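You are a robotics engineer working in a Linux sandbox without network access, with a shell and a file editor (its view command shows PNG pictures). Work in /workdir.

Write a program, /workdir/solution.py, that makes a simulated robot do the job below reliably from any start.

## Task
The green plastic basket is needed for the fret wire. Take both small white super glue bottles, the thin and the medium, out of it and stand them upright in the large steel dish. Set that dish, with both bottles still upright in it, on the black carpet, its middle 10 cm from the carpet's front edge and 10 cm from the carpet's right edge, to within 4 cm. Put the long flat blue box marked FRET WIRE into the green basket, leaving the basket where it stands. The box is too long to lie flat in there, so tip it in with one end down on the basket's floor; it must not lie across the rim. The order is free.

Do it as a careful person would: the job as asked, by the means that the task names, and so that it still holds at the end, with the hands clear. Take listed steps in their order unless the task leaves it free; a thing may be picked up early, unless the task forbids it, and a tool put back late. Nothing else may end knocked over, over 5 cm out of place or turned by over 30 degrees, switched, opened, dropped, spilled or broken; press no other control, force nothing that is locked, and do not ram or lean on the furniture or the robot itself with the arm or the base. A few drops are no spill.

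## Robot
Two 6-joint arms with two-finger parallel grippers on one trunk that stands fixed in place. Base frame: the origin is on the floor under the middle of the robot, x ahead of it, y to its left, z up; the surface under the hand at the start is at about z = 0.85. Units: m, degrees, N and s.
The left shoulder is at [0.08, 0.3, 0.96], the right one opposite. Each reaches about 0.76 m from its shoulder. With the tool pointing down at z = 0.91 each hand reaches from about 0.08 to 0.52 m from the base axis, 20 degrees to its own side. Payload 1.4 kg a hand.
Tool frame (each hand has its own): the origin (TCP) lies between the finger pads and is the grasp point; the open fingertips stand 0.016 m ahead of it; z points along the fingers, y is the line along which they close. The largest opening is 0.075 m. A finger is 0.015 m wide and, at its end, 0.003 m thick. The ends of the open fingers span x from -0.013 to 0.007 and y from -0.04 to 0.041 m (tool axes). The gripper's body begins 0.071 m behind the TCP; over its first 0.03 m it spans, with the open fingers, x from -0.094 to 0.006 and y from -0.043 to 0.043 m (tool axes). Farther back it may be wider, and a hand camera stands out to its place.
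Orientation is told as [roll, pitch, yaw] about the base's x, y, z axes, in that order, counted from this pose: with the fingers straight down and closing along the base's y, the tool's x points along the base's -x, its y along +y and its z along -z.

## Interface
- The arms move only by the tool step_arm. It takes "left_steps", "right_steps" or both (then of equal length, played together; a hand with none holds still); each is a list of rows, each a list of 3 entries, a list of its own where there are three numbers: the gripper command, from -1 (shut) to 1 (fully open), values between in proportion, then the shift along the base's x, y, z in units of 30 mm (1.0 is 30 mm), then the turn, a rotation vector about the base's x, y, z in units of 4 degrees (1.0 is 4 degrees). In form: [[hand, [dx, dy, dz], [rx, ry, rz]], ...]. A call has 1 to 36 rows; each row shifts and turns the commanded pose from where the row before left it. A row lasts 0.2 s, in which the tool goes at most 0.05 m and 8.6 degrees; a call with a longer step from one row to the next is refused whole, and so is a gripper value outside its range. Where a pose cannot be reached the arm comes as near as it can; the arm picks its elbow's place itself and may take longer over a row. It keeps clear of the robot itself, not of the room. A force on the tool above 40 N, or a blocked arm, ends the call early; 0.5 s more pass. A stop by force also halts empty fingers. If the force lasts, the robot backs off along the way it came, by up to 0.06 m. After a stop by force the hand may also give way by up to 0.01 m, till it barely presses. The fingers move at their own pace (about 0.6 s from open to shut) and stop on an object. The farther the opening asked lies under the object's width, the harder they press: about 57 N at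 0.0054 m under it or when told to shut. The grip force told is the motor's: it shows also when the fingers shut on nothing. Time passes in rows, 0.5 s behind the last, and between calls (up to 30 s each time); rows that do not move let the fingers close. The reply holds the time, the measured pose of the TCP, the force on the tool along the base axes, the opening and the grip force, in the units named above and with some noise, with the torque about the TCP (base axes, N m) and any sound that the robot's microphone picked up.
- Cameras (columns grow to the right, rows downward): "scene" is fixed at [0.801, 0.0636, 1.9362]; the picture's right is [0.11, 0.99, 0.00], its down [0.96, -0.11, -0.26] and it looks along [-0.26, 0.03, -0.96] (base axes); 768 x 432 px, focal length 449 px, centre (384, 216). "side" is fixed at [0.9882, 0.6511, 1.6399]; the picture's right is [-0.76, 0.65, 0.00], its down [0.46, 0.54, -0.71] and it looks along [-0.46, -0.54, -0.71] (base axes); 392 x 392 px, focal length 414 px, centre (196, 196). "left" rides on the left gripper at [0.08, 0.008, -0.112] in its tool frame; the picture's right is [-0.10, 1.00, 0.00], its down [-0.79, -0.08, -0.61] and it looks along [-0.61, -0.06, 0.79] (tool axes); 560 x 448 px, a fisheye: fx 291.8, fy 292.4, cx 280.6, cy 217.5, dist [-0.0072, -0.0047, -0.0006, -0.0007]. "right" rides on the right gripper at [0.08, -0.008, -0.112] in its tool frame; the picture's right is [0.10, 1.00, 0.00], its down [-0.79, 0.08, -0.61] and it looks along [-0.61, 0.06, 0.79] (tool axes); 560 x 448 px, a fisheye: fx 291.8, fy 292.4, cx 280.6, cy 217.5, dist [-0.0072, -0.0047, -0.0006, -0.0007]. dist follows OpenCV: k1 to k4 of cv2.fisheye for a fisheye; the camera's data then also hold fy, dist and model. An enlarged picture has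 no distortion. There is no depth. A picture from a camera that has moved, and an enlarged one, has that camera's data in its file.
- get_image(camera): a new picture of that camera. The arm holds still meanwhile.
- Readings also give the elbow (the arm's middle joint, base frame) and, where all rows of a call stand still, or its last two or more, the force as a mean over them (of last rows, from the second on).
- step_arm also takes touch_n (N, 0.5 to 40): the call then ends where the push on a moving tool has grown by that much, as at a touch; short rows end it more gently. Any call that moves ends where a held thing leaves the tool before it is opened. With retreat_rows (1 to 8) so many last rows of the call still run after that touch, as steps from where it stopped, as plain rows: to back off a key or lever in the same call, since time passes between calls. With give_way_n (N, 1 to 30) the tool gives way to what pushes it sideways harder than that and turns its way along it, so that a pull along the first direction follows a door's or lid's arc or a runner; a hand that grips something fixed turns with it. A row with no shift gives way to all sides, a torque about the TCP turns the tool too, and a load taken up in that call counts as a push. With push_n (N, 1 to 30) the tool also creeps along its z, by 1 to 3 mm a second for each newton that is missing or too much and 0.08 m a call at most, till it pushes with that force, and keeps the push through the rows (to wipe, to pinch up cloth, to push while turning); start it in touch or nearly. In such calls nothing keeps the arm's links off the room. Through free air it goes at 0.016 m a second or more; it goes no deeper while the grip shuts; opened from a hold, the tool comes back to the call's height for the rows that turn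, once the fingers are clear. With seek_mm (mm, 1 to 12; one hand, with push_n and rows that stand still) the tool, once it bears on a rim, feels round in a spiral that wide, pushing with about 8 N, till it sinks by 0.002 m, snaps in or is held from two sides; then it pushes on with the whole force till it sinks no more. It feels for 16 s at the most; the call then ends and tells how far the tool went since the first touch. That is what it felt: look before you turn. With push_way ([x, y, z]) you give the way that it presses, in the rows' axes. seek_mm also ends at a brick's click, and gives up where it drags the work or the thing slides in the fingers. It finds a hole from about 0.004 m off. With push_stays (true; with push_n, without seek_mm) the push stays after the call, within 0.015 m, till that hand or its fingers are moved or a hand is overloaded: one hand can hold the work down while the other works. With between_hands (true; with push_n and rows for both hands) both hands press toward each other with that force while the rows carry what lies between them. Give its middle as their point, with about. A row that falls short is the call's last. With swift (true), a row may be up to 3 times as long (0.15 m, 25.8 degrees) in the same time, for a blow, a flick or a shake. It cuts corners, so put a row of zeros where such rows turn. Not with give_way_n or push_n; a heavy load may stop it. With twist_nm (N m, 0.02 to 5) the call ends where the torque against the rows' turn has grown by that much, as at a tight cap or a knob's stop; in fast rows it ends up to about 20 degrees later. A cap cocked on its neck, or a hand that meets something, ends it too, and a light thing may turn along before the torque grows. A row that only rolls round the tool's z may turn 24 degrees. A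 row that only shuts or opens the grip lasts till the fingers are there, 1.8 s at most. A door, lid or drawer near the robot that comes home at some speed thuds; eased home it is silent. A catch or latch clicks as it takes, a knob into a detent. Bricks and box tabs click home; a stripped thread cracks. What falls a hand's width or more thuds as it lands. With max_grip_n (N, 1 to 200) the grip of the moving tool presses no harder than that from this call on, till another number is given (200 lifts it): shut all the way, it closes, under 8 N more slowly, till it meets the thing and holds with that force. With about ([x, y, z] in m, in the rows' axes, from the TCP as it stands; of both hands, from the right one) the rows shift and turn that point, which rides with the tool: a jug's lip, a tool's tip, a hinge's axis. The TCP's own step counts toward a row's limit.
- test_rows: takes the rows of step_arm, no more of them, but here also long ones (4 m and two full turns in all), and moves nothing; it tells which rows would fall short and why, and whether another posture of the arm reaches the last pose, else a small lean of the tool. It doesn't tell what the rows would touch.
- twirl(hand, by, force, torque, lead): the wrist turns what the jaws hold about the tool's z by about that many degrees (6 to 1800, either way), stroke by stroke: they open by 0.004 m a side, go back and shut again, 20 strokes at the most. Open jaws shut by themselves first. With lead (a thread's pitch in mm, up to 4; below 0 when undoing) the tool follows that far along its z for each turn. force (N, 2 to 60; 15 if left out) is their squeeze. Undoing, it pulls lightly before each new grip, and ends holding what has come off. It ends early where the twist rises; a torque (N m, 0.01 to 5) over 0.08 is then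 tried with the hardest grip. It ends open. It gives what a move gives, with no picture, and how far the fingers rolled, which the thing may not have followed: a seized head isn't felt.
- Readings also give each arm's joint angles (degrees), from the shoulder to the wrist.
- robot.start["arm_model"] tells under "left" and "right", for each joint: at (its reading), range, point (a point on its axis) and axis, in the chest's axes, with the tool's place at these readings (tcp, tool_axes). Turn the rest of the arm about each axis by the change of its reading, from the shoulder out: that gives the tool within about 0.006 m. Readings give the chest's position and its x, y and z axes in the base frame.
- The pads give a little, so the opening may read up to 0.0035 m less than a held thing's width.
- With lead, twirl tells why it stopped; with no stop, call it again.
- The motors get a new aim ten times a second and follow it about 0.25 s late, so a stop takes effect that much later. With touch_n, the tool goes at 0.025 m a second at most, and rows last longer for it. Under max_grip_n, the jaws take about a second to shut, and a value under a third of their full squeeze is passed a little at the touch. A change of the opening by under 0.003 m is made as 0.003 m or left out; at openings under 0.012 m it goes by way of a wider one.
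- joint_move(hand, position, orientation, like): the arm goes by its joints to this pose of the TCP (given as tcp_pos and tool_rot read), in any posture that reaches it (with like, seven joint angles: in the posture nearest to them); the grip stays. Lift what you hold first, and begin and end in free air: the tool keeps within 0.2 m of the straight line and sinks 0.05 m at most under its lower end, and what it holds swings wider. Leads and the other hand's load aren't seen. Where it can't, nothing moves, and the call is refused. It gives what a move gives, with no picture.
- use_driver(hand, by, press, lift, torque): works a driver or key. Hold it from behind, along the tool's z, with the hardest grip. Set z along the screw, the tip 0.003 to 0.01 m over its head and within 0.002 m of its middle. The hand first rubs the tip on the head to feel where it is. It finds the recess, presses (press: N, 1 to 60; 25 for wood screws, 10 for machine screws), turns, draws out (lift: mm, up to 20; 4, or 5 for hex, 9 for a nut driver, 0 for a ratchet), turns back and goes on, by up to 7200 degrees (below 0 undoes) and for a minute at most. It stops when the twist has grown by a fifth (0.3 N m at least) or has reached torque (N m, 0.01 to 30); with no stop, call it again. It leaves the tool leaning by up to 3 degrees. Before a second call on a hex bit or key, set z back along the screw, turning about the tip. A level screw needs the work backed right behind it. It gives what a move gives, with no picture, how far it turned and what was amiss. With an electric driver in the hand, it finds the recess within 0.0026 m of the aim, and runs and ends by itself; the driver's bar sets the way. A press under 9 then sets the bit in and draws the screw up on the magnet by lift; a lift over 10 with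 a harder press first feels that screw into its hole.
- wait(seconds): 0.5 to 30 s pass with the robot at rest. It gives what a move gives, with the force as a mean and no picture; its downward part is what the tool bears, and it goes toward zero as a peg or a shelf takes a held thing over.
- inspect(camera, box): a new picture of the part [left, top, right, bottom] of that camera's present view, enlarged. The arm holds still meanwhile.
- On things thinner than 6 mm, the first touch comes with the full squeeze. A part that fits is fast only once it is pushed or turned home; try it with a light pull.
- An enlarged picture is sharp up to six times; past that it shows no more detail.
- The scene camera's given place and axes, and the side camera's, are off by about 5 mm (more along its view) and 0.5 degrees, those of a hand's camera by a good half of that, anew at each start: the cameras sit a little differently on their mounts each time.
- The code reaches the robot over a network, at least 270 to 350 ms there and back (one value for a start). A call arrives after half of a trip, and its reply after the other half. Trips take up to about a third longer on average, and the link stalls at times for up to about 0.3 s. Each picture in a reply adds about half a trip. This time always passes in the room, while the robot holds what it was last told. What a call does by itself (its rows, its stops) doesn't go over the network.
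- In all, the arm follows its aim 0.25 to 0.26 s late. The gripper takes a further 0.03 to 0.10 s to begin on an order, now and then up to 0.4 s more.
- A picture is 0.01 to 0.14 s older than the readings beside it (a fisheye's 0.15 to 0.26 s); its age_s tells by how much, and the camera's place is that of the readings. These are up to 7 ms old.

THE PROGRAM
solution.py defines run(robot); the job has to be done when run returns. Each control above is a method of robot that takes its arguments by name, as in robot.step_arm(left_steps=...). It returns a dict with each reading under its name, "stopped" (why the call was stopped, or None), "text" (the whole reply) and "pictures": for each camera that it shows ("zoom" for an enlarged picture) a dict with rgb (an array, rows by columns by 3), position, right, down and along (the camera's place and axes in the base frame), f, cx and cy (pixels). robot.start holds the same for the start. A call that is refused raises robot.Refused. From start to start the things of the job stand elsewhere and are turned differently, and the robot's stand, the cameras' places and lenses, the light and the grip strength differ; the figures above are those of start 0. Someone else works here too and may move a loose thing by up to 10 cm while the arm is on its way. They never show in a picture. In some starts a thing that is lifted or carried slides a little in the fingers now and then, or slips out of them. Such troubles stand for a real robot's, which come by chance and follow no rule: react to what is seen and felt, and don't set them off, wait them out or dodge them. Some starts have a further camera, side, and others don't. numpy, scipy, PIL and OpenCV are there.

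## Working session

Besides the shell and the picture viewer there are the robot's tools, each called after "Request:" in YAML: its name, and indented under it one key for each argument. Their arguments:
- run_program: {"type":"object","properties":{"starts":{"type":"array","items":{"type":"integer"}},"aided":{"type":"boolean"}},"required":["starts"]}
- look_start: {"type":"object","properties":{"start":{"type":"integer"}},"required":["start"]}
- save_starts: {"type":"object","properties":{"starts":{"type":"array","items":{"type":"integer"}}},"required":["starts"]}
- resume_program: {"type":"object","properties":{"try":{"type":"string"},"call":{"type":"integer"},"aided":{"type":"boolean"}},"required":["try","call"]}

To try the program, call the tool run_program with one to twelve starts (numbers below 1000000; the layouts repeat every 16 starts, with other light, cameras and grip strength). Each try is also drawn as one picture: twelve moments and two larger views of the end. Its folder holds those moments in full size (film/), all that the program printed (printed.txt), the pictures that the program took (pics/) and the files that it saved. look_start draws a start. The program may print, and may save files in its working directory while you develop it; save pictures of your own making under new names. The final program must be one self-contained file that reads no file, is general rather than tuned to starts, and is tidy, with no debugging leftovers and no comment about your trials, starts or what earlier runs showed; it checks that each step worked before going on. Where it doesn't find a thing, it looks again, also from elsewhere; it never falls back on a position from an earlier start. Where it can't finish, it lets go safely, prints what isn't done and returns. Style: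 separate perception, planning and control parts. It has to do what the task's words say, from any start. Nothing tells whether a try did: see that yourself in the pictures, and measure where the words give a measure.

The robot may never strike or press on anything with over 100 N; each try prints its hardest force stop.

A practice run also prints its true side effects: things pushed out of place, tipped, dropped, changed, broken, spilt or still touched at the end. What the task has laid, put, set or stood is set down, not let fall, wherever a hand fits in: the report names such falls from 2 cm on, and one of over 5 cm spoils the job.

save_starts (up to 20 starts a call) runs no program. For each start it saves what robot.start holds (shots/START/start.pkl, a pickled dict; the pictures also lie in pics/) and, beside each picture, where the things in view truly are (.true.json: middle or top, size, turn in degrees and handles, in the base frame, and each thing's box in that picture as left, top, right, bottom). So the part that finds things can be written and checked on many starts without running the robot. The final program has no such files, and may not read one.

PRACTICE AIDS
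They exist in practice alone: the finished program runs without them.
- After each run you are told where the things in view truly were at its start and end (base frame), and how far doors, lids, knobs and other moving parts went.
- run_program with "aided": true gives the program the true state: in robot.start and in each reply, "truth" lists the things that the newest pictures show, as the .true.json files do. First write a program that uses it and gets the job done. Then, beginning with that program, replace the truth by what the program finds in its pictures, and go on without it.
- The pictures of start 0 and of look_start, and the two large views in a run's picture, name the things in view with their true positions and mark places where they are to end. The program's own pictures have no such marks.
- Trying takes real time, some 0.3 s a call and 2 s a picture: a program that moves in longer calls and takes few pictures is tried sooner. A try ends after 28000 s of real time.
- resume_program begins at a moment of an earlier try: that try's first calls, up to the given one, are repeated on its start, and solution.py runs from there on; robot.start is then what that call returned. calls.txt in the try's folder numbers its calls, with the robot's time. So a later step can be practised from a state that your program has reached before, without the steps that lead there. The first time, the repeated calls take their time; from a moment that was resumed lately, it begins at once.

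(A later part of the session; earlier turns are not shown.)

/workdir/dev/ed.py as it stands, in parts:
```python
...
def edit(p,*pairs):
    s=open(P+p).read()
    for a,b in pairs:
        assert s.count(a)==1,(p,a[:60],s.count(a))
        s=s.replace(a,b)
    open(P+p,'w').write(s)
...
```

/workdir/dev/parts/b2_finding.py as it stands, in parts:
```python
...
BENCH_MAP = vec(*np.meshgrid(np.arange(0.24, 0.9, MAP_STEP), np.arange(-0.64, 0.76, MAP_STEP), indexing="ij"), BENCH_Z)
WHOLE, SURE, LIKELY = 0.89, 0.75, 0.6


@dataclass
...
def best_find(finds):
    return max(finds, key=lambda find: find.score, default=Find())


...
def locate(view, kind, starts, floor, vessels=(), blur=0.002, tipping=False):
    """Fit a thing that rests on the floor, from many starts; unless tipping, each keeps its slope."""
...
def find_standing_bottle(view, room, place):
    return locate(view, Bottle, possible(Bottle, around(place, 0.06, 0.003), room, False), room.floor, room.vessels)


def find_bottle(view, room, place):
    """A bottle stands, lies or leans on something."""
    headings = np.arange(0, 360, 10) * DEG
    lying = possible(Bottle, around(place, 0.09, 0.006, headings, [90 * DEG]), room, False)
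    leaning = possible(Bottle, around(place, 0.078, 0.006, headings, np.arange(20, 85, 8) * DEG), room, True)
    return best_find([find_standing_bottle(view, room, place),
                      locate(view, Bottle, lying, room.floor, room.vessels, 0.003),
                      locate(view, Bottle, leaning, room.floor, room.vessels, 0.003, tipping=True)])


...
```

```bash
cd /workdir && cat dev/parts/e_task.py
```

```text
# ======================================================================================
# The job: look, choose the next step, carry it out, and look again
# ======================================================================================

GOAL_TOLERANCE = 0.032
MOST_STEPS = 30
MOST_STAGINGS = 4


@dataclass
class Handling:
    """How a kind of thing is taken and let go."""

    approach: Callable
    force: float
    widths: tuple
    release: tuple
    sag: float = 0.0

    def fits(self, width):
        return self.widths[0] < width < self.widths[1]


HANDLING = {
    Bottle: Handling(bottle_approach, 15, (0.022, 0.0295), (0.037, BOTTLE_OPENING)),
    Dish: Handling(dish_approach, 40, (0.0015, 0.008), (0.015, DISH_OPENING), sag=0.014),
    Box: Handling(box_approach, 25, (0.045, 0.0512), (BOX_RELEASE_OPENING,)),
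}


def undone(room):
    """The parts of the job that a room shows are still to be done."""
    basket, dish, box = room.one(Basket), room.one(Dish), room.one(Box)
    checks = {
        "both bottles upright in the dish": dish and sum(bottle.stands_in(dish) for bottle in room.all(Bottle)) == 2,
        "the dish at its place on the carpet": dish and length(dish.xy - room.carpet.goal[:2]) < GOAL_TOLERANCE,
        "the box tipped into the basket": box and basket and box.tipped_into(basket),
    }
    return [name for name, done in checks.items() if not done]


class Chooser:
    """Chooses the thing to move next, and the plan for it."""

    def __init__(self, arms, room, bare, stagings):
        self.arms, self.room, self.bare, self.stagings = arms, room, bare, stagings
        self.basket, self.dish, self.box = (room.one(kind) for kind in (Basket, Dish, Box))
        self.waiting = [bottle for bottle in room.all(Bottle) if not (self.dish and bottle.stands_in(self.dish))]

    def next_step(self):
        return self.dish and self.dish_step() or self.box and self.basket and self.box_step()

    def dish_step(self):
        """The next step toward a filled dish at its goal."""
        room, dish = self.room, self.dish
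        if not self.waiting and length(dish.xy - room.carpet.goal[:2]) < GOAL_TOLERANCE:
            return None
        carry = self.filled_dish_plan()
        if not self.waiting:
            return carry and (dish, carry)
        if len(room.group(dish)) == 1 and not self.stagings:
            filling = filling_merit(self.arms, room, self.waiting, dish.pose.pos[None])[0]
            merit = carry.merit + filling if carry else -np.inf
            staging = merit < -2.5 and self.staging_plan(room, EMPTY_CAUTION)
            if staging and staging.merit - 0.3 > merit:
                return dish, staging
        fallen = [bottle for bottle in self.waiting if bottle in room.group(dish)]
        step = self.rescue_step(fallen) if fallen else self.filling_step()
        staging = not step and self.staging_plan(room, FILLED_CAUTION)
        return (dish, staging) if staging else step

    def staging_plan(self, room, caution):
        """A move of the dish to a place that suits the rest of the job better."""
        if self.stagings >= MOST_STAGINGS:
            return None
        return plan_dish_staging(self.arms, room, self.dish, self.bare, caution)

    def filled_dish_plan(self):
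        """Where the dish goes once it is filled: straight to its goal, or to a place between."""
        room = self.room.without(*self.waiting)
        direct = plan_dish_to_goal(self.arms, room, self.dish)
        between = (direct is None or direct.merit < -4) and self.staging_plan(room, FILLED_CAUTION)
        return best_of([direct, between and replace(between, merit=between.merit - 1)])

    def bottle_step(self, bottle, directly=True):
        """Into the dish if that goes well, else by way of a bare place."""
        spots = spot_merits(self.arms, self.room, self.dish, len(self.waiting) > 1)
        plan = plan_bottle(self.arms, self.room, bottle, self.dish, spots) if directly else None
        if plan is None or plan.merit < spots.max() - 6:
            plan = best_of([plan, plan_bottle_relay(self.arms, self.room, bottle, self.dish, spots, self.bare)])
        return plan and (bottle, plan)

    def filling_step(self):
        def ease(order):
            return order[0].upright, filling_merits(self.arms, self.room, order, self.dish.pose.pos[None])[0]

        steps = (self.bottle_step(bottle) for bottle in max(permutations(self.waiting), key=ease))
        return next(filter(None, steps), None)

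    def rescue_step(self, fallen):
        """Take up a bottle that has fallen over in the dish, or first the one that stands in its way."""
        steps = [self.bottle_step(bottle, directly=len(fallen) == 1) for bottle in fallen]
        step = max(filter(None, steps), key=lambda step: step[1].merit, default=None)
        for bottle in self.room.all(Bottle):
            if bottle not in self.waiting and (not step or hindrance(self.arms, self.room, fallen[0], bottle) > 4):
                return self.bottle_step(bottle, directly=False) or step
        return step

    def box_step(self):
        room, box, basket = self.room, self.box, self.basket
        if box.tipped_into(basket) or any(bottle in room.group(basket) for bottle in self.waiting):
            return None
        plan = plan_box(self.arms, room, box, basket)
        if plan is None or plan.merit < -6:
            plan = best_of([plan, plan_box_relay(self.arms, room, box, basket, self.bare)])
        return plan and (box, plan)


class Job:
    def __init__(self, robot):
        self.eyes, self.calibration = Eyes(robot), Calibration()
        self.arms = {side: Arm(robot, side, self.calibration) for side in ("left", "right")}
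        self.room = Room(None, [])
        self.bare = np.zeros((0, 3))
        self.stagings = 0
        self.setbacks_in_a_row = 0

    # ---- looking ---------------------------------------------------------------------

    def park(self):
        """Swing both arms aside; one that does not get there is lifted and tried again."""
        for arm in self.arms.values():
            for again in (False, True, True):
                with suppress(Setback):
                    if again and not arm.parked:
                        arm.lift(0.05)
                    if not arm.parked:
                        arm.travel(self.room, None, speed=0.16)

    def viewpoints(self):
        """The cameras in the order in which they are tried; a hand's is first held over the bench."""
        self.park()
        yield from (camera for camera in ("scene", "side", "scene") if camera in self.eyes.balances)
        for side, arm in self.arms.items():
            with suppress(Setback):
                arm.travel(self.room, Pose([0.34, arm.kin.base[Y] / 2, 1.08], turn(Y, -10 * DEG) @ TOOL_DOWN))
                yield side
            self.park()

    def survey(self):
        """With the arms out of the way, find everything anew."""
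        room = Room(self.room.carpet, [])
        for camera in self.viewpoints():
            overview = self.eyes.overview(camera)
            room = self.eyes.search(camera, overview, room)
            if camera == "scene" and room.one(Dish):
                self.bare = bare_places(overview, room.carpet, room.one(Dish))
            if room.complete:
                break
        self.room = room
        self.park()

    def sees(self, arm, target, load=None):
        """Whether the hand's camera sees target at its place; if so, the hand's errors are learnt from that.

        A greater offset than the hand's errors explain means that the target has been moved.
        """
        view = self.eyes.hand_view(arm.side, arm.reading, arm.width, load)
        spread = self.calibration.spread(arm)
        plainest_first = sorted(self.room.group(target), key=lambda thing: not isinstance(thing, Box))
        seen, quality = measure_hand(view, arm.reading, arm.tool, np.clip(1.4 * spread, *SEARCH_SPREADS),
                                     plainest_first, self.room.vessels)
        explained = min(0.008 + 2.6 * spread[:3].max(), 0.03 + 0.007 * self.setbacks_in_a_row)
        if quality < 0.5 or length(seen.pos - arm.tool.pos) > explained:
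            return False
        self.calibration.learn(arm, seen)
        return True

    def align(self, arm, target, load=None):
        if not self.sees(arm, target, load):
            raise Setback(f"the {target.NAME} is not where it was seen")

    # ---- taking, carrying and setting down -------------------------------------------

    def take(self, arm, thing, plan):
        """Go to a thing, looking at it on the way until nothing is left to correct, and grip it."""
        handling, tool = HANDLING[type(thing)], plan.start @ plan.grip
        far, near = handling.approach(tool)
        arm.open(plan.opening)
        arm.travel(self.room, far)
        self.align(arm, thing)
        arm.settle(near)
        for _ in range(3):
            believed = arm.tool
            self.align(arm, thing)
            steady = length(arm.tool.pos - believed.pos) < 0.004
            arm.settle(near)
            if steady:
                break
        if isinstance(thing, Box) and thing.on_ground:
            arm.lower_onto(tool)
        else:
            arm.settle(tool, 0.04)
        arm.shut(handling.force)
        if not handling.fits(arm.width):
            arm.open(plan.opening)
            arm.glide(near, far)
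            raise Setback(f"the fingers missed the {thing.NAME}")

    def carry_bottle(self, arm, plan):
        load, dish = in_hand(Bottle, plan.grip), self.room.one(Dish)
        high, low = bottle_descent(plan.goal @ plan.grip)
        arm.travel(self.room, high, load, speed=0.1)
        if dish.encloses(plan.goal.pos):
            self.align(arm, dish, load)
        arm.glide(high, low)
        return plan.grip

    def carry_dish(self, arm, plan):
        tools = plan.route @ plan.grip
        arm.settle(tools[0], 0.025)
        arm.carry(tools)
        return plan.grip

    def carry_box(self, arm, plan):
        basket = self.room.one(Basket)
        arm.travel(self.room, box_descent(plan.goal @ plan.grip), in_hand(Box, plan.grip), speed=0.1)
        grip, quality = measure_grip(self.eyes.hand_view(arm.side, arm.reading, arm.width), arm.reading, Box, plan.grip)
        if quality < LIKELY or arm.kin.reach(plan.goal @ grip, box_descent(plan.goal @ grip)) < -3 * DEG:
            raise Setback("the box has slid in the fingers")
        if basket.encloses(plan.goal.pos) and not self.sees(arm, basket, in_hand(Box, grip)):
            if not self.eyes.confirms(basket):
                raise Setback("the basket is not where it was seen")
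        arm.settle(box_descent(plan.goal @ grip))
        return grip

    def let_go(self, arm, handling):
        for opening in handling.release:
            arm.open(opening)
        far, near = handling.approach(arm.tool)
        if arm.reaches(line(arm.tool, near, far)):
            arm.glide(near, far)
        else:
            arm.lift(0.09, 0.05)

    def put_back(self, arm, kind, plan, height):
        """Set a thing, which may now hang lower in the fingers, down where it was taken, or the dish near its goal."""
        above = (plan.start @ plan.grip).shifted(height * UP)
        if kind is Dish:
            tools = plan.route @ plan.grip
            apart = length((tools.pos - arm.tool.pos)[:, :2])
            if apart[-1] < 0.03:
                above = arm.tool
            else:
                arm.carry(tools[apart.argmin()::-1])
        elif length((arm.tool.pos - above.pos)[:2]) > 0.015:
            above = above.shifted(0.05 * UP)
            arm.travel(self.room, above, in_hand(kind, plan.grip.shifted(0.05 * UP)), speed=0.06)
        else:
            above = above.shifted(vec(0, 0, arm.tool.pos[Z] - above.pos[Z]))
        arm.feel_down(above, height + 0.08, HANDLING[kind].sag)

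    def move(self, thing, plan):
        """Carry out a transfer; if that fails with the thing in hand, put it back."""
        arm, kind, handling = self.arms[plan.side], type(thing), HANDLING[type(thing)]
        riding = self.room.group(thing) if kind is Dish else [thing]
        height = DISH_CARRY_HEIGHT if kind is Dish else lift_height(self.room, thing)
        if kind is Box and self.room.one(Basket).encloses(plan.goal.pos):
            self.preview(arm, plan)
        self.take(arm, thing, plan)
        self.room, moved = self.room.without(*riding), Pose()
        try:
            if kind is not Dish:
                arm.lift(height)
            grip = {Bottle: self.carry_bottle, Dish: self.carry_dish, Box: self.carry_box}[kind](arm, plan)
            if not handling.fits(arm.width):
                raise Setback(f"the {thing.NAME} has slid in the fingers")
            arm.lower_onto(plan.goal @ grip, handling.sag)
            moved = plan.goal @ plan.start.inverse()
            self.let_go(arm, handling)
        except Setback:
            held = arm.holds()
            if held:
                self.put_back(arm, kind, plan, height)
            moved = Pose(vec(*((arm.tool @ plan.grip.inverse()).pos - plan.start.pos)[:2]))
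            if held:
                self.let_go(arm, handling)
            raise
        finally:
            self.room = self.room.plus(*(type(rider)(moved @ rider.pose) for rider in riding))

    def preview(self, arm, plan):
        """Look at the basket from where the box will be held over it, as the box will hide most of it."""
        arm.open(plan.opening)
        arm.travel(self.room, box_descent(plan.goal @ plan.grip))
        self.align(arm, self.room.one(Basket))

    def withdraw(self):
        """After a setback, lower whatever is still held until it is borne, and lift the hand clear."""
        for arm in self.arms.values():
            if arm.holds():
                with suppress(Setback):
                    arm.feel_down(arm.tool, 0.2, HANDLING[Dish].sag)
                with suppress(Setback):
                    arm.open(min(arm.width + 0.012, FULL_OPENING))
            if not arm.parked:
                with suppress(Setback):
                    arm.lift(0.08, 0.05)

    # ---- the round of work -----------------------------------------------------------

    def attempt(self, thing, plan):
        """Make a move; after a setback, trust the calibration less and prefer another grip."""
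        arm, earlier = self.arms[plan.side], copy(self.calibration)
        try:
            self.move(thing, plan)
            self.setbacks_in_a_row = 0
            self.stagings += isinstance(thing, Dish) and length(plan.goal.pos - self.room.carpet.goal) > GOAL_TOLERANCE
        except Setback as setback:
            print(f"Setback: {setback}.")
            arm.nominal.shunned.append(arm.kin.joints(plan.start @ plan.grip))
            self.withdraw()
            self.calibration.doubt(earlier)
            self.setbacks_in_a_row += 1

    def choose(self):
        arms = {side: arm.kin for side, arm in self.arms.items()}
        return Chooser(arms, self.room, self.bare, self.stagings).next_step()

    def work(self):
        for arm in self.arms.values():
            with suppress(Setback):
                arm.lift(0.12, 0.11)
        self.survey()
        for _ in range(MOST_STEPS):
            step = self.choose()
            if not step:
                break
            self.attempt(*step)
            self.survey()


def run(robot):
    job = Job(robot)
    try:
        job.work()
    except robot.Refused as refusal:
        print(f"Giving up: {refusal}.")
        job.withdraw()
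    left = undone(job.room)
    print("Not done: " + "; ".join(left) + "." if left else "The job is done.")
```

```bash
cd /workdir && cat dev/parts/b_perception.py
```

```text
# ======================================================================================
# Perception: finding the things by fitting their outlines to the pictures
# ======================================================================================

def soft(value, width):
    """A soft step from 0 to 1 round value = 0."""
    return 0.5 + 0.5 * np.tanh(value / width)


class View:
    """A picture with its camera, its colour classes and its edges."""

    WOOD = np.log([154.0, 125.0, 87.0])

    def __init__(self, picture, balance=0.0):
        self.picture, self.balance = picture, balance
        self.camera = Pose(picture["position"], np.column_stack([picture[k] for k in ("right", "down", "along")]))
        self.rgb = cv2.GaussianBlur(picture["rgb"].astype(np.float32), (0, 0), 0.8)
        self.free = np.ones(self.rgb.shape[:2], np.float32)
        self.fields = {}

    def pixels(self, points):
        """Pixels, as complex numbers, of points given in the camera's frame."""
        across, depth = points[..., X] + 1j * points[..., Y], points[..., Z]
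        if "dist" in self.picture:
            angle = np.arctan2(abs(across), depth)
            flat = across / (abs(across) + 1e-9) * angle * np.polyval([*self.picture["dist"][::-1], 1], angle**2)
        else:
            flat = across / np.maximum(depth, 1e-3)
        f, cx, cy = (self.picture[k] for k in ("f", "cx", "cy"))
        return flat.real * f + cx - 0.5 + 1j * (flat.imag * self.picture.get("fy", f) + cy - 0.5)

    def project(self, points):
        return self.pixels((points - self.camera.pos) @ self.camera.rot)

    def scale(self, point):
        """Pixels to the metre at a point."""
        return self.picture["f"] / length(point - self.camera.pos)

    @staticmethod
    def sample(image, pixels):
        """An image's values at pixels; nought outside it."""
        flat = pixels.astype(np.complex64).ravel()
        padded = np.concatenate([flat, np.zeros(-len(flat) % 1024, np.complex64)])
        values = cv2.remap(image, padded.view(np.float32).reshape(-1, 1024, 2), None, cv2.INTER_LINEAR)
        return values.reshape(len(padded), -1)[:len(flat)].reshape(pixels.shape + image.shape[2:])

    def hide(self, points, margin):
        """Leave out the part of the picture that the hull of these points covers."""
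        pixels = self.project(points)
        hull = cv2.convexHull(np.column_stack([pixels.real, pixels.imag]).clip(-3000, 3000).astype(np.int32))
        cv2.fillConvexPoly(self.free, hull, 0)
        cv2.polylines(self.free, [hull], True, 0, 2 * margin)

    def bench_balance(self):
        """The camera's colour cast and brightness, as logarithms, judged by the wooden bench."""
        bench = vec(*grid(np.arange(0.36, 0.72, 0.005), np.arange(-0.5, 0.5, 0.005), [BENCH_Z]))
        seen = np.log(self.sample(self.rgb, self.project(bench)) + 6)
        wooden = (seen[:, 0] - seen[:, 2] > 0.3) & (seen[:, 0] > seen[:, 1]) & (seen[:, 1] > np.log(50))
        return np.median(seen[wooden], 0) - self.WOOD if wooden.sum() > 50 else 0.0

    def colour(self, name):
        """How much each pixel belongs to a colour class, from 0 to 1."""
        red, green, blue = np.moveaxis(np.log(self.rgb + 6) - np.float32(self.balance), -1, 0)
        brightness = green - self.WOOD[1]
        greenness = soft(np.minimum(green - red - 0.12, green - blue - 0.1), 0.08)
        woodness = soft(np.minimum(red - blue - 0.27, 2 * (red - green)), 0.08)
        classes = {
            "green": lambda: greenness,
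            "blue": lambda: soft(np.minimum(blue - red - 0.22, 2 * (blue - green) - 0.1), 0.1),
            "wood": lambda: woodness,
            "not wood": lambda: 1 - woodness,
            "dark": lambda: (1 - woodness) * (1 - greenness) * soft(-0.55 - brightness, 0.2),
            "pale": lambda: (1 - woodness) * soft(red - green + 0.2, 0.08) * soft(brightness + 0.75, 0.2),
        }
        return classes[name]().astype(np.float32)

    @staticmethod
    def gradient(image):
        return (cv2.Sobel(image, cv2.CV_32F, 1, 0) + 1j * cv2.Sobel(image, cv2.CV_32F, 0, 1)) / 8

    def edges(self):
        """Thin edges whose size tells how clear they are and whose phase is twice their normal's angle."""
        doubled = (self.gradient(2 * np.sqrt(self.rgb + 10)) ** 2).mean(-1)
        strength = np.sqrt(abs(doubled)).astype(np.float32)
        rows, columns = np.indices(strength.shape)
        here, step = columns + 1j * rows, np.exp(0.5j * np.angle(doubled))
        crest = strength >= np.maximum(self.sample(strength, here + step), self.sample(strength, here - step))
        faint = 0.1 + 2 * np.median(strength)
        return crest * doubled / (strength**2 + faint**2) * np.maximum(abs(step.real), abs(step.imag))

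    def evidence(self, cue, pixels, normals, blur):
        """How well an outline with these outward normals is borne out: 1 at best, 0 by chance."""
        blur = 2 ** (np.round(2 * np.log2(max(blur, 1.0))) / 2)
        if cue not in self.fields:
            field = self.edges() if cue == "edge" else -self.gradient(self.colour(cue))
            self.fields[cue] = np.dstack([field.real, field.imag]).astype(np.float32) * self.free[..., None]
        if (cue, blur) not in self.fields:
            width = blur if cue == "edge" else np.hypot(blur, 0.9)
            self.fields[cue, blur] = cv2.GaussianBlur(self.fields[cue], (0, 0), blur) * np.float32(2.5 * width)
        field = self.sample(self.fields[cue, blur], pixels)
        phase = normals**2 if cue == "edge" else normals
        return field[..., 0] * phase.real + field[..., 1] * phase.imag


class Frustum:
    """A convex body between two level rings, each given by its height, half sizes and corner radius."""

    def __init__(self, low, high, spacing):
        half_x, half_y, corner = high[1:]
        arc = np.linspace(0, 1, max(int(np.pi / 2 * corner / spacing), 3) + 1)
        angle, sign_x, sign_y = [], [], []
        for quarter, (a, b) in enumerate(((1, 1), (-1, 1), (-1, -1), (1, -1))):
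            count = int(2 * ((half_y if quarter % 2 else half_x) - corner) / spacing)
            slide = np.linspace(1, -1, count + 2)[1:-1]
            angle += [(quarter + arc) * np.pi / 2, np.full(count, (quarter + 1) * np.pi / 2)]
            sign_x += [np.full(len(arc), a), a * (np.ones(count) if quarter % 2 else slide)]
            sign_y += [np.full(len(arc), b), b * (slide if quarter % 2 else np.ones(count))]
        angle, sign_x, sign_y = map(np.concatenate, (angle, sign_x, sign_y))
        self.low, self.high = (vec(sign_x * (x - r) + r * np.cos(angle), sign_y * (y - r) + r * np.sin(angle), z)
                               for z, x, y, r in (low, high))
        spans = length(np.roll(self.high, -1, 0) - np.roll(self.high, 1, 0)) / 2
        self.along = vec(-np.sin(angle), np.cos(angle)) * spans[:, None]
        self.normal = np.cross(self.along, self.high - self.low)
        self.rungs = (np.arange(max(int((high[0] - low[0]) / spacing), 1)) + 0.5)[:, None]

    @classmethod
    def round(cls, low_z, low_radius, high_z, high_radius, spacing):
        return cls((low_z,) + (low_radius,) * 3, (high_z,) + (high_radius,) * 3, spacing)

    def facing(self, eye):
        return eye @ self.normal.T > (self.low * self.normal).sum(-1)

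    def rim(self, eye, upper):
        """Points, strokes, sense (0 inside the silhouette) and visibility of one ring."""
        points, sign = (self.high, 1.0) if upper else (self.low, -1.0)
        facing, over = self.facing(eye), sign * (eye[..., Z, None] - points[:, Z]) > 0
        shape = facing.shape + (3,)
        return (np.broadcast_to(points, shape), np.broadcast_to(self.along, shape),
                sign * (over * 1.0 - facing), over | facing)

    def flanks(self, eye):
        """The same for the two lines where the side turns away from the eye."""
        facing = self.facing(eye) * 1.0
        change = facing - np.roll(facing, -1, -1)
        parts = []
        for sign in (1.0, -1.0):
            index = (sign * change).argmax(-1)
            low, step = self.low[index, None], (self.high - self.low)[index, None] / len(self.rungs)
            points = low + self.rungs * step
            seen = np.broadcast_to(change.any(-1)[..., None], points.shape[:-1])
            parts.append((points, np.broadcast_to(step, points.shape), sign * seen, seen))
        return parts

    def outline(self, eye):
        return [self.rim(eye, True), self.rim(eye, False), *self.flanks(eye)]


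class Looks:
    """What a kind of thing looks like: its bodies, its colour and how telling that colour is."""

    def __init__(self, colour, colour_weight, *bodies):
        self.colour, self.colour_weight, self.bodies = colour, colour_weight, bodies

    def parts(self, eye):
        return [part for body in self.bodies for part in body.outline(eye)]

    def outline(self, eye):
        """Points, strokes, sense and visibility of all the parts together."""
        return [np.concatenate(arrays, axis) for arrays, axis in zip(zip(*self.parts(eye)), (-2, -2, -1, -1))]


class DishLooks(Looks):
    """The outer wall mirrors the bench, so only the rim bounds the colour; the floor's edge shows, too."""

    def parts(self, eye):
        wall, inside = self.bodies
        rim, *rest = wall.outline(eye)
        points, strokes, sense, _ = inside.rim(eye, False)
        floor = (points, strokes, sense, ~hidden_by(Dish(Pose()), points, eye))
        return [(*rim[:2], np.ones(rim[2].shape), rim[3])] + [(p, s, 0 * k, v) for p, s, k, v in rest + [floor]]


class CarpetLooks(Looks):
    """Only the two edges that meet at the carpet's front right corner are traced."""

    def parts(self, eye):
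        run, shape = np.arange(0.004, 0.3, 0.008), eye.shape[:-1] + (74, 3)
        points = np.vstack([vec(run, 0), vec(0, run)])
        strokes = np.repeat([[0.008, 0, 0], [0, -0.008, 0]], len(run), 0)
        return [(np.broadcast_to(points, shape), np.broadcast_to(strokes, shape),
                 np.ones(shape[:-1]), np.ones(shape[:-1], bool))]


def hidden_by(vessel, points, eye):
    """Whether the wall of the basket or the dish lies between points and the eye."""
    rise = vessel.pose.pos[Z] + vessel.HEIGHT - points[..., Z]
    ray = eye[..., None, :] - points
    crossing = points + ray * (rise / np.maximum(ray[..., Z], 1e-6))[..., None]
    return (rise > 0) & (vessel.encloses(points) != vessel.encloses(crossing))


LOOKS = {
    Carpet: CarpetLooks("dark", 0.8),
    Basket: Looks("green", 0.7, Frustum((0.0, 0.0627, 0.0485, 0.005), (0.0695, 0.065, 0.05, 0.007), 0.005)),
    Dish: DishLooks("not wood", 0.3, Frustum.round(0.015, 0.066, 0.0423, 0.0743, 0.006),
                    Frustum.round(0.0135, 0.063, 0.042, 0.072, 0.006)),
    Bottle: Looks("pale", 0.3, Frustum.round(0.0, 0.0143, 0.0525, 0.0143, 0.005),
                  Frustum.round(0.0585, 0.0097, 0.074, 0.0097, 0.005),
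                  Frustum.round(0.074, 0.0038, 0.1115, 0.0026, 0.005)),
    Box: Looks("blue", 0.6, Frustum((0.0, 0.0793, 0.0246, 0.0005), (0.0133, 0.0793, 0.0246, 0.0005), 0.005)),
}


class Trace:
    """A thing's outline in a view, for a pose of the thing and of the camera, or arrays of them."""

    def __init__(self, view, thing, camera, vessels=()):
        self.view, self.looks = view, LOOKS[type(thing)]
        self.in_camera = camera.inverse() @ thing.pose
        self.points, strokes, sense, seen = self.looks.outline(self.in_camera.inverse().pos)
        for vessel in vessels:
            seen = seen & ~hidden_by(vessel, thing.pose.place(self.points), camera.pos)
        self.pixels = view.pixels(self.in_camera.place(self.points))
        tangents = view.pixels(self.in_camera.place(self.points + 0.1 * strokes)) - self.pixels
        self.scale = view.picture["f"] / np.median(length(self.in_camera.pos))
        self.normals = 1j * tangents / (abs(tangents) + 1e-9) * np.where(sense < 0, -1, 1)
        self.weights = 10 * abs(tangents) / self.scale * seen * view.sample(view.free, self.pixels)
        self.bounding = sense != 0

    def evidence(self, blur, offsets=0.0):
        """The evidence at each point of the outline, moved outward by offsets; both are in metres."""
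        pixels = self.pixels + offsets * self.scale * self.normals
        edge, colour = (self.view.evidence(cue, pixels, self.normals, blur * self.scale)
                        for cue in ("edge", self.looks.colour))
        share = self.looks.colour_weight
        return (1 - share) * edge.clip(-1, 1) + share * colour.clip(-1, 1) * self.bounding

    def score(self, blur):
        """The length of outline that is borne out, less a share of all that ought to show."""
        return ((self.evidence(blur) - 0.15) * self.weights).sum(-1)

    def quality(self, within=0.0012):
        """The share of the visible outline along which there is clear evidence close by."""
        near = self.evidence(0.0005, np.linspace(-within, within, 5)[:, None]).max(0)
        return ((near > 0.22) * self.weights).sum() / (self.weights.sum() + 0.01)


class Fit:
    """Adjusts parameters until the outlines of things lie on the edges in pictures.

    arrange(parameters) gives, for each sighting, the view, the thing, the camera's pose and the
    vessels that may hide the thing. The parameters are expected within spread of their centre.
    """

    def __init__(self, arrange, spread, centre=None):
        self.arrange, self.spread = arrange, np.array(spread, float)
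        self.centre = centre

    def traces(self, values):
        return [Trace(*sighting) for sighting in self.arrange(values)]

    def score(self, values, blur):
        total = sum(trace.score(blur) for trace in self.traces(values))
        return total if self.centre is None else total - 0.004 * length((values - self.centre) / self.spread) ** 2

    def refine(self, start, reach):
        """Search across the outlines, first within reach and then ever closer."""
        values, centre = np.array(start, float), start if self.centre is None else self.centre
        for reach in np.append(np.geomspace(reach, 0.0007, int(2 * np.log2(reach / 0.0005)) + 1), 0.0007):
            rows, pulls = [np.eye(len(values))], [(centre - values) / self.spread]
            nudged = self.arrange(values + np.diag(self.spread) * 1e-3)
            for trace, (view, thing, camera, _) in zip(self.traces(values), nudged):
                moved = view.pixels((camera.inverse() @ thing.pose).place(trace.points)) - trace.pixels
                slopes = (moved * trace.normals.conj()).real.T * 1e3 / trace.scale
                offsets = np.linspace(-2.5, 2.5, 21)[:, None] * reach
                votes = np.maximum(trace.evidence(reach / 3, offsets), 0) ** 3 * np.exp(-0.5 * (offsets / reach) ** 2)
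                total = votes.sum(0) + 1e-9
                trust = np.sqrt(trace.weights / 0.015 * total / (total + 0.1)) / (0.0003 + 0.3 * reach)
                rows.append(slopes * trust[:, None])
                pulls.append((votes * offsets).sum(0) / total * trust)
            values += self.spread * np.linalg.lstsq(np.vstack(rows), np.concatenate(pulls), rcond=None)[0]
        return values

    def best(self, starts, blur, tries=4):
        """Refine the most promising of many starts, and give the best outcome with its score."""
        scores = np.concatenate([self.score(part, blur) for part in np.array_split(starts, len(starts) // 2000 + 1)])
        outcomes = []
        while len(outcomes) < tries and np.isfinite(scores.max()):
            start = starts[scores.argmax()]
            scores[length((starts - start) / self.spread) < 0.7] = -np.inf
            outcomes.append(self.refine(start, 1.2 * blur))
        scores = [self.score(values, 0.0007) for values in outcomes]
        return outcomes[np.argmax(scores)], max(scores)
```

```bash
cd /workdir && python3 - <<'E'
import sys; sys.path.insert(0,'dev')
from ed import edit
edit('dev/parts/b2_finding.py',
("""WHOLE, SURE, LIKELY = 0.89, 0.75, 0.6
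""","""WHOLE, SURE, LIKELY = 0.89, 0.75, 0.6
CHANCE_SCORE = 0.045
"""),
('''    """A bottle stands, lies or leans on something."""
''','''    """A bottle stands, lies or leans on something; among so many poses, a weak fit is taken for chance."""
'''),
("""    return best_find([find_standing_bottle(view, room, place),
                      locate(view, Bottle, lying, room.floor, room.vessels, 0.003),
                      locate(view, Bottle, leaning, room.floor, room.vessels, 0.003, tipping=True)])
""","""    finds = [find_standing_bottle(view, room, place), locate(view, Bottle, lying, room.floor, room.vessels, 0.003),
             locate(view, Bottle, leaning, room.floor, room.vessels, 0.003, tipping=True)]
    return best_find(find for find in finds if find.score > CHANCE_SCORE)
"""))
E
cat dev/build.sh; sh dev/build.sh final; awk 'length>120' solution.py; python3 -c "import solution"; wc -l solution.py; cat dev/parts/a_common.py
```

```text
cd /workdir/dev
cat parts/a_common.py parts/b_perception.py parts/b2_finding.py > ../solution.py
printf '\n\n' >> ../solution.py
cat parts/c_planning.py parts/d_control.py parts/e_task.py >> ../solution.py
[ "$1" = final ] || cat wrap.py $2 >> ../solution.py
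python3 -m py_compile ../solution.py && wc -l ../solution.py
2062 ../solution.py
2062 solution.py
"""Move two glue bottles from a basket into a dish, set the dish on the carpet and
tip the fret wire box into the basket.

The file has five parts: geometry, perception, planning, control and the job itself.
Lengths are in metres and angles in radians unless a name says otherwise.
"""
from contextlib import suppress
from copy import copy
from dataclasses import dataclass, replace
from itertools import permutations
from typing import Callable

import cv2
import numpy as np
from scipy import ndimage
from scipy.spatial.transform import Rotation

# ======================================================================================
# Geometry: poses and the shapes of the things and of the hand
# ======================================================================================

BENCH_Z = 0.85
CARPET_THICKNESS = 0.006
GOAL_FROM_EDGES = 0.10
UP = np.array([0.0, 0.0, 1.0])
TOOL_DOWN = np.diag([-1.0, 1.0, -1.0])
FULL_OPENING = 0.075
DEG = np.pi / 180
X, Y, Z = 0, 1, 2


def turn(axis, angle):
    """Rotation matrices about one of the coordinate axes."""
    angle = np.asarray(angle, float)
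    i, j = (axis + 1) % 3, (axis + 2) % 3
    rot = np.zeros(angle.shape + (3, 3))
    rot[..., axis, axis] = 1
    rot[..., i, i] = rot[..., j, j] = np.cos(angle)
    rot[..., j, i] = np.sin(angle)
    rot[..., i, j] = -np.sin(angle)
    return rot


def spin(vector):
    """The rotation matrix of a rotation vector."""
    return Rotation.from_rotvec(vector).as_matrix()


def spin_of(rot):
    """The rotation vector of a rotation matrix."""
    return Rotation.from_matrix(rot).as_rotvec()


def vec(x, y, z=0.0):
    """Stack coordinates, which may be arrays, into points."""
    return np.stack(np.broadcast_arrays(x, y, z), -1).astype(float)


def length(vectors):
    return np.linalg.norm(vectors, axis=-1)


def wrapped(angle, period=2 * np.pi):
    return (angle + period / 2) % period - period / 2


class Pose:
    """A place and an orientation, or a whole array of them."""

    def __init__(self, pos=(0.0, 0.0, 0.0), rot=np.eye(3)):
        pos, rot = np.asarray(pos, float), np.asarray(rot, float)
        shape = np.broadcast_shapes(pos.shape[:-1], rot.shape[:-2])
        self.pos = np.broadcast_to(pos, shape + (3,))
        self.rot = np.broadcast_to(rot, shape + (3, 3))

    def __getitem__(self, index):
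        return Pose(self.pos[index], self.rot[index])

    def __matmul__(self, other):
        return Pose(self.pos + (self.rot @ other.pos[..., None])[..., 0], self.rot @ other.rot)

    def inverse(self):
        back = np.swapaxes(self.rot, -1, -2)
        return Pose(-(back @ self.pos[..., None])[..., 0], back)

    def place(self, points):
        """Points given in this frame, told in the outer frame."""
        return points @ np.swapaxes(self.rot, -1, -2) + self.pos[..., None, :]

    def shifted(self, by):
        return Pose(self.pos + by, self.rot)

    def backed(self, distance):
        """Drawn back along its own z axis."""
        return self.shifted(-distance * self.rot[..., Z])

    def raised(self, distance):
        """Moved as nearly upward as it can without leaving its own x-z plane."""
        way = UP - self.rot[..., Y] * self.rot[..., Z, Y, None]
        return self.shifted(distance * way / (length(way)[..., None] + 1e-9))

    def nudged(self, by):
        """Shifted by the first three numbers, and turned about its own origin by the last three."""
        return Pose(self.pos + by[..., :3], spin(by[..., 3:]) @ self.rot)

    def nudge_to(self, other):
        return np.concatenate([other.pos - self.pos, spin_of(other.rot @ np.swapaxes(self.rot, -1, -2))], -1)

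    @property
    def yaw(self):
        return np.arctan2(self.rot[..., Y, X], self.rot[..., X, X])


def line(*stops):
    """Closely spaced poses along straight lines through the given poses."""
    pos, rot = [stops[0].pos[None]], [stops[0].rot[None]]
    for a, b in zip(stops, stops[1:]):
        step = a.nudge_to(b)
        count = int(max(length(step[:3]) / 0.008, length(step[3:]) / (3 * DEG))) + 1
        between = a.nudged(np.linspace(0, 1, count + 1)[1:, None] * step)
        pos.append(between.pos)
        rot.append(between.rot)
    return Pose(np.concatenate(pos), np.concatenate(rot))


def both(a, b):
    """Signed distance to the overlap of two regions that meet at right angles."""
    return np.hypot(np.maximum(a, 0), np.maximum(b, 0)) + np.minimum(np.maximum(a, b), 0)


def ring(radius, z, count):
    angle = np.arange(count) * 2 * np.pi / count
    return vec(radius * np.cos(angle), radius * np.sin(angle), z)


def grid(*axes):
    """Every combination of the given values, as one flat array for each axis."""
    return [values.ravel() for values in np.meshgrid(*axes, indexing="ij")]


def balls(points, radius):
    """Rows of x, y, z and radius: the form in which moving shapes are tested."""
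    return np.column_stack([points, np.broadcast_to(radius, len(points))])


@dataclass(eq=False)
class Thing:
    """A loose thing. Its frame lies in the middle of its underside, z up, x lengthwise."""

    pose: Pose

    @property
    def xy(self):
        return self.pose.pos[:2]

    def distance(self, points):
        """Signed distance from points in the base frame to the thing's surface."""
        local = (points - self.pose.pos) @ self.pose.rot
        return self.local_distance(local[..., X], local[..., Y], local[..., Z])


class Basket(Thing):
    NAME = "basket"
    LENGTH, WIDTH, HEIGHT, WALL, FLOOR = 0.13, 0.10, 0.07, 0.003, 0.004

    def encloses(self, points):
        """Whether points lie within the rim, as seen from above."""
        local = (points - self.pose.pos) @ self.pose.rot
        return (abs(local[..., X]) < self.LENGTH / 2) & (abs(local[..., Y]) < self.WIDTH / 2)

    def local_distance(self, x, y, z):
        outside = both(abs(x) - self.LENGTH / 2, abs(y) - self.WIDTH / 2)
        wall = both(abs(outside + self.WALL / 2) - self.WALL / 2, z - self.HEIGHT)
        return np.minimum(wall, both(outside, z - self.FLOOR))


class Dish(Thing):
    NAME = "dish"
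    RIM_RADIUS, FOOT_RADIUS, HEIGHT, WALL, FLOOR = 0.074, 0.064, 0.042, 0.005, 0.014
    LENGTH = 2 * FOOT_RADIUS
    BALLS = np.vstack([balls(ring(RIM_RADIUS - 0.004, HEIGHT - 0.004, 28), 0.004),
                       balls(ring(FOOT_RADIUS - 0.004, 0.004, 20), 0.004)])

    @classmethod
    def wall_radius(cls, z):
        """Radius of the middle of the flared wall."""
        return cls.FOOT_RADIUS + (cls.RIM_RADIUS - cls.FOOT_RADIUS) * z / cls.HEIGHT - cls.WALL / 2

    def encloses(self, points):
        """Whether points lie within the rim, as seen from above."""
        return length(points[..., :2] - self.xy) < self.RIM_RADIUS - 0.002

    def local_distance(self, x, y, z):
        radius = np.hypot(x, y)
        across = abs(radius - self.wall_radius(np.minimum(z, self.HEIGHT))) - self.WALL / 2
        return np.minimum(both(across, z - self.HEIGHT), both(radius - self.FOOT_RADIUS, z - self.FLOOR))


class Bottle(Thing):
    NAME = "bottle"
    LENGTH, HEIGHT = 0.028, 0.112
    STAGES = ((0.014, 0.0, 0.059), (0.0095, 0.059, 0.075), (0.004, 0.075, 0.112))
    BALLS = np.vstack([balls(ring(0.011, 0.003, 8), 0.003),
                       balls(vec(0, 0, [0.014, 0.03, 0.046]), 0.014),
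                       balls(vec(0, 0, [0.066, 0.083, 0.096, 0.108]), [0.0095, 0.005, 0.004, 0.004])])

    @property
    def upright(self):
        return self.pose.rot[Z, Z] > np.cos(10 * DEG)

    def stands_in(self, vessel):
        return self.upright and vessel.encloses(self.pose.pos)

    def local_distance(self, x, y, z):
        radius = np.hypot(x, y)
        return np.min([both(radius - r, np.maximum(low - z, z - high)) for r, low, high in self.STAGES], 0)


class Box(Thing):
    NAME = "box"
    LENGTH, WIDTH, HEIGHT = 0.16, 0.05, 0.014
    BALLS = balls(vec(*grid(np.linspace(-0.077, 0.077, 12), [-0.022, 0, 0.022], [0.003, 0.011])), 0.003)

    @property
    def flat(self):
        return self.pose.rot[Z, Z] > np.cos(4 * DEG)

    @property
    def on_ground(self):
        return self.flat and self.pose.pos[Z] < BENCH_Z + 2 * CARPET_THICKNESS

    def tipped_into(self, basket):
        """Whether one end is down on the basket's floor."""
        ends = self.pose.place(vec([-0.43 * self.LENGTH, 0.43 * self.LENGTH], 0))
        foot = ends[ends[:, Z].argmin()]
        return not self.flat and basket.encloses(foot) and foot[Z] < basket.pose.pos[Z] + 0.02

    def local_distance(self, x, y, z):
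        outside = both(abs(x) - self.LENGTH / 2, abs(y) - self.WIDTH / 2)
        return both(outside, abs(z - self.HEIGHT / 2) - self.HEIGHT / 2)


@dataclass
class Carpet:
    """The carpet's front right corner; x runs back along its right edge, y along its front."""

    pose: Pose

    @property
    def goal(self):
        return self.pose.place(vec([GOAL_FROM_EDGES], GOAL_FROM_EDGES))[0]

    def depth(self, points):
        """How far points lie inside the carpet's edges; negative beside it."""
        local = (points - self.pose.pos) @ self.pose.rot
        return -both(-local[..., X], -local[..., Y])

    def ground(self, points):
        """Height of the bench or the carpet under points."""
        return BENCH_Z + CARPET_THICKNESS * (self.depth(points) > 0)


@dataclass
class Room:
    """The carpet and the loose things, as far as they are known."""

    carpet: Carpet
    things: list

    def all(self, *kinds):
        return [thing for thing in self.things if isinstance(thing, kinds)]

    def one(self, kind):
        return next(iter(self.all(kind)), None)

    def without(self, *things):
        return Room(self.carpet, [thing for thing in self.things if thing not in things])

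    def plus(self, *things):
        return Room(self.carpet, self.things + list(things))

    @property
    def complete(self):
        return [len(self.all(kind)) for kind in (Basket, Dish, Box, Bottle)] == [1, 1, 1, 2]

    @property
    def vessels(self):
        return self.all(Basket, Dish)

    def group(self, thing):
        """The vessel that a thing is, or is in, and all that is in it; else the thing alone."""
        for vessel in self.vessels:
            if vessel is thing or vessel.encloses(thing.pose.pos):
                return [vessel] + [other for other in self.all(Bottle, Box) if vessel.encloses(other.pose.pos)]
        return [thing]

    def floor(self, points):
        """Height of what lies under points: the bench, the carpet or a vessel's floor."""
        height = self.carpet.ground(points)
        for vessel in self.vessels:
            height = np.where(vessel.encloses(points), vessel.pose.pos[Z] + vessel.FLOOR, height)
        return height

    def clearance(self, poses, shape, ground=True):
        """Least gap between a shape of balls at each pose and the things and the ground."""
        points = poses.place(shape[:, :3])
        gap = np.full(points.shape[:-1], 1.0)
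        if ground:
            gap = points[..., Z] - (self.carpet.ground(points) if self.carpet else BENCH_Z)
        for thing in self.things:
            near = (abs(points - thing.pose.pos) < 0.16).all(-1)
            gap[near] = np.minimum(gap[near], thing.distance(points[near]))
        return (gap - shape[:, 3]).min(-1)


class Hand:
    """The gripper's shape in the tool frame; its body is the palm, the wrist, the camera's stalk and the camera."""

    TIP = 0.016
    FRONT_EDGE = 0.007
    BODY = np.vstack([balls(vec(*grid(np.linspace(-0.082, -0.006, 5), np.linspace(-0.033, 0.033, 5), [-0.083])), 0.014),
                      balls(vec(-0.044, 0, [-0.115, -0.145, -0.175, -0.21]), 0.04),
                      balls(vec(np.linspace(0.0, 0.07, 6), 0, np.linspace(-0.135, -0.126, 6)), 0.016),
                      balls(vec([0.088], 0, -0.122), 0.029)])
    BODY_CORNERS = vec(*grid([-0.09, 0.006], [-0.045, 0.045], [-0.071, -0.12]))

    @staticmethod
    def back_edge(from_tip):
        return -0.003 - 0.63 * from_tip - 12 * np.maximum(from_tip - 0.06, 0) ** 2

    @staticmethod
    def thickness(from_tip):
        return 0.003 + 0.18 * from_tip

    @classmethod
    def fingers(cls, opening):
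        rows = []
        for from_tip in (0.0015, 0.008, 0.016, 0.026, 0.037, 0.05, 0.065, 0.082, 0.098):
            radius = cls.thickness(from_tip) / 2
            back, front = cls.back_edge(from_tip) + radius, cls.FRONT_EDGE - radius
            x = np.linspace(back, front, int((front - back) / 0.016) + 2)
            for side in (-1, 1):
                rows.append(balls(vec(x, side * (opening / 2 + radius), cls.TIP - from_tip), radius))
        return np.vstack(rows)

    @classmethod
    def shape(cls, opening):
        return np.vstack([cls.fingers(opening), cls.BODY])

Traceback (most recent call last):
  File "<stdin>", line 3, in <module>
  File "/workdir/dev/ed.py", line 3, in edit
    s=open(P+p).read()
      ~~~~^^^^^
FileNotFoundError: [Errno 2] No such file or directory: '/workdir/dev/parts/dev/parts/b2_finding.py'
```

```bash
cd /workdir && cat dev/parts/d_control.py
```

```text
# ======================================================================================
# Control: calibrating and moving the soft arms, gripping and setting down
# ======================================================================================

class Setback(Exception):
    """A step did not go as planned; the job looks again and plans anew."""


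class Calibration:
    """A Kalman filter that learns, from the hand cameras, how the arms differ from their readings.

    An arm's twelve errors are the sum of a part that both arms share, as the scene camera is off,
    of the arm's own part, and of a passing part that holds for the present posture alone.
    """

    SHARED = np.array([0.015, 0.015, 0.004] + [0.0] * 9)
    OWN = np.append([0.005] * 3 + [0.004] * 3, np.radians([0.7, 0.3, 0.3, 2.5, 2.8, 2.5]))
    PASSING = np.append([0.004, 0.004, 0.003] + [0.0] * 6, np.radians([1.2, 1.2, 1.8]))
    UNKNOWN = np.diag(np.concatenate([SHARED, OWN, OWN, PASSING]) ** 2)
    NOISE = np.diag(np.array([0.001] * 3 + [0.015] * 3) ** 2)

    def __init__(self):
        self.values, self.covariance = np.zeros(48), self.UNKNOWN

    @staticmethod
    def parts(side):
        return np.kron([1, side == "left", side == "right", 1], np.eye(12))

    def errors(self, side):
        return self.parts(side) @ self.values

    def slopes(self, arm):
        """How the tool's pose changes with each of the filter's values."""
        changed = [arm.nominal.adjusted(errors) for errors in self.errors(arm.side) + 1e-5 * np.eye(12)]
        moves = np.column_stack([arm.tool.nudge_to(kin.tool(arm.joints)) for kin in changed])
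        return 1e5 * moves @ self.parts(arm.side)

    def spread(self, arm):
        """How uncertain the tool's pose is, along and about each axis."""
        slopes = self.slopes(arm)
        return np.sqrt(np.diag(slopes @ self.covariance @ slopes.T))

    def learn(self, arm, seen):
        slopes = self.slopes(arm)
        gain = self.covariance @ slopes.T @ np.linalg.inv(slopes @ self.covariance @ slopes.T + self.NOISE)
        self.values = self.values + gain @ arm.tool.nudge_to(seen)
        self.covariance = self.covariance - gain @ slopes @ self.covariance

    def leave_posture(self):
        lasting = np.arange(48) < 36
        self.values = self.values * lasting
        self.covariance = self.covariance * np.outer(lasting, lasting) + self.UNKNOWN * ~lasting

    def doubt(self, earlier):
        """Forget what was learnt since an earlier state, and trust that one less."""
        self.values, self.covariance = earlier.values, earlier.covariance + 0.3 * self.UNKNOWN


class Arm:
    """One arm. Its joints trail their aim by a band of friction, so the aim is led by as much."""

    FRICTION_BAND = np.radians([0.22, 0.7, 0.35, 0.25, 0.33, 0.25])
    ROW_SECONDS, ROW_UNITS, MOST_ROWS = 0.2, np.array([0.03] * 3 + [4 * DEG] * 3), 36
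    TURN_SPEED, ELBOW_LEVER = 24 * DEG, 0.2
    BORNE, ASTRAY = 0.009, 0.06

    def __init__(self, robot, side, calibration):
        self.robot, self.side, self.calibration = robot, side, calibration
        self.nominal = Kinematics(robot.start["arm_model"][side], np.array(robot.start["chest position"]))
        self.read(robot.start)
        self.opening = self.width
        self.aim = self.joints
        self.lead = np.zeros(6)

    def read(self, reply):
        turned = Rotation.from_euler("xyz", reply[f"{self.side}_tool_rot"], degrees=True)
        self.reading = Pose(reply[f"{self.side}_tcp_pos"], turned.as_matrix() @ TOOL_DOWN)
        self.joints = self.nominal.joints(self.reading)
        self.width = reply[f"{self.side}_grip_width"]

    @property
    def kin(self):
        """The kinematics of the true arm, as far as its errors are known."""
        return self.nominal.adjusted(self.calibration.errors(self.side))

    @property
    def tool(self):
        return self.kin.tool(self.joints)

    @property
    def parked(self):
        return abs(self.joints - self.nominal.parked).max() < 5 * DEG

    def reaches(self, tools):
        miss = tools.nudge_to(self.kin.tool(self.kin.nearest(tools)))
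        return length(miss[..., :3]).max() < 0.02 and length(miss[..., 3:]).max() < 12 * DEG

    def joints_for(self, tools):
        if not self.reaches(tools):
            raise Setback(f"the {self.side} arm cannot reach the pose")
        return self.kin.nearest(tools)

    def send(self, steps, **options):
        """Play rows of shifts and turns, and make sure that the arm has followed them."""
        command = float(np.clip(2 * self.opening / FULL_OPENING - 1, -1, 1))
        rows = [[command, row[:3], row[3:]] for row in (steps / self.ROW_UNITS).tolist()]
        try:
            reply = self.robot.step_arm(**{f"{self.side}_steps": rows}, **options)
            self.read(reply)
            astray = length(self.reading.pos - self.nominal.tool(self.aim).pos) > self.ASTRAY
            trouble = reply["stopped"] or astray and "fell short of its aim"
        except self.robot.Refused as refusal:
            trouble = f"was refused a move ({refusal})"
        if trouble:
            self.aim = self.joints + self.lead
            raise Setback(f"the {self.side} arm {trouble}")

    def follow(self, path, speed, pressing=False):
        """Run along a path of joint angles, starting and ending gently, and slowly where the elbow would race.

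        While pressing on something, the arm's falling short is not taken for an error of aim.
        """
        def steps_along(joints):
            tools = self.nominal.tool(joints)
            return tools[:-1].nudge_to(tools[1:])

        steps = steps_along(path)
        strides = np.maximum(length(steps[:, :3]), self.ELBOW_LEVER * abs(np.diff(path[:, 2])))
        seconds = np.maximum(strides / speed, length(steps[:, 3:]) / self.TURN_SPEED)
        seconds = np.append(0, np.cumsum(seconds + 1e-6))
        share = np.linspace(0, 1, int(seconds[-1] / self.ROW_SECONDS) + 3)
        moments = seconds[-1] * (share - 0.4 * np.sin(2 * np.pi * share) / (2 * np.pi))
        wanted = np.column_stack([np.interp(moments, seconds, angles) for angles in path.T])
        aims, leads = [self.aim], [self.lead]
        for before, after in zip(wanted, wanted[1:]):
            leads.append(np.clip(leads[-1] + 4 * (after - before), -self.FRICTION_BAND, self.FRICTION_BAND))
            aims.append(np.clip(after + leads[-1], *self.nominal.limits.T))
        steps = steps_along(np.array(aims))
        for first in range(0, len(steps), self.MOST_ROWS):
            last = min(first + self.MOST_ROWS, len(steps))
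            self.aim, self.lead = aims[last], leads[last]
            self.send(steps[first:last])
        if not pressing:
            self.aim = self.aim + 0.5 * (self.joints + self.lead - self.aim)

    def trace(self, tools, speed):
        """Run through an array of tool poses."""
        self.follow(np.vstack([self.joints, self.joints_for(tools)[1:]]), speed)

    def glide(self, *stops, speed=0.05):
        """Go in straight lines through tool poses."""
        self.trace(line(self.tool, *stops), speed)

    def carry(self, tools):
        """Run through poses piece by piece, so that the sag under a load is made up for on the way."""
        for first in range(0, len(tools.pos) - 1, 6):
            self.trace(tools[first:first + 7], 0.05)

    def settle(self, target, speed=0.06):
        """Glide to a pose, and correct what the friction and the weight of a load leave over."""
        for _ in range(4):
            self.glide(target, speed=speed)
            miss = length(self.tool.pos - target.pos)
            if miss < 0.0025:
                break
            if miss > 0.025 and self.opening > 0:
                raise Setback(f"the {self.side} arm is held back")

    def travel(self, room, end, load=None, speed=0.12):
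        """Go through free air to a tool pose, or with None to the parking place; load is the balls of what is held."""
        self.calibration.leave_posture()
        shape = Hand.shape(max(self.width, self.opening))
        if load is not None:
            shape = np.vstack([shape, load])
        joints = self.nominal.parked if end is None else self.joints_for(end)
        path = free_path(self.kin, room, shape, self.joints, joints)
        if path is None:
            raise Setback(f"the {self.side} arm finds no clear way")
        self.follow(path, speed)

    def lift(self, height, speed=0.07):
        self.follow(self.kin.lift(self.joints, height), speed)

    def open(self, opening):
        self.opening = opening
        self.send(np.zeros((1, 6)))

    def shut(self, force):
        self.opening = 0.0
        self.send(np.zeros((2, 6)), max_grip_n=force)

    def holds(self):
        """Whether there is something between the shut fingers, once they have come to rest."""
        if self.opening == 0:
            with suppress(Setback):
                self.send(np.zeros((5, 6)))
        return self.opening == 0 and self.width > 0.0015

    def feel_down(self, start, deepest, sag=0.0):
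        """Go down from the pose start in small steps until something bears the hand.

        The arm then falls short of its aim: by its friction, and by the sag that a load had caused.
        """
        wanted = self.joints
        for depth in np.arange(0.008, deepest + sag, 0.004):
            below = start.shifted(-depth * UP)
            path = joint_line(wanted, self.joints_for(below))
            self.follow(path, 0.02, pressing=True)
            wanted = path[-1]
            if self.tool.pos[Z] - below.pos[Z] > self.BORNE + sag:
                eased = 0.7 * self.BORNE / (self.BORNE + sag)
                self.follow(joint_line(wanted, wanted + eased * (self.joints - wanted)), 0.02, pressing=True)
                self.aim = self.joints + self.lead
                return
        raise Setback(f"the {self.side} hand feels no ground")

    def lower_onto(self, target, sag=0.0):
        """Lower the tool to target and on, until something bears it."""
        above = target.shifted(0.014 * UP)
        self.settle(above, speed=0.04)
        self.feel_down(above, 0.044, sag)
```

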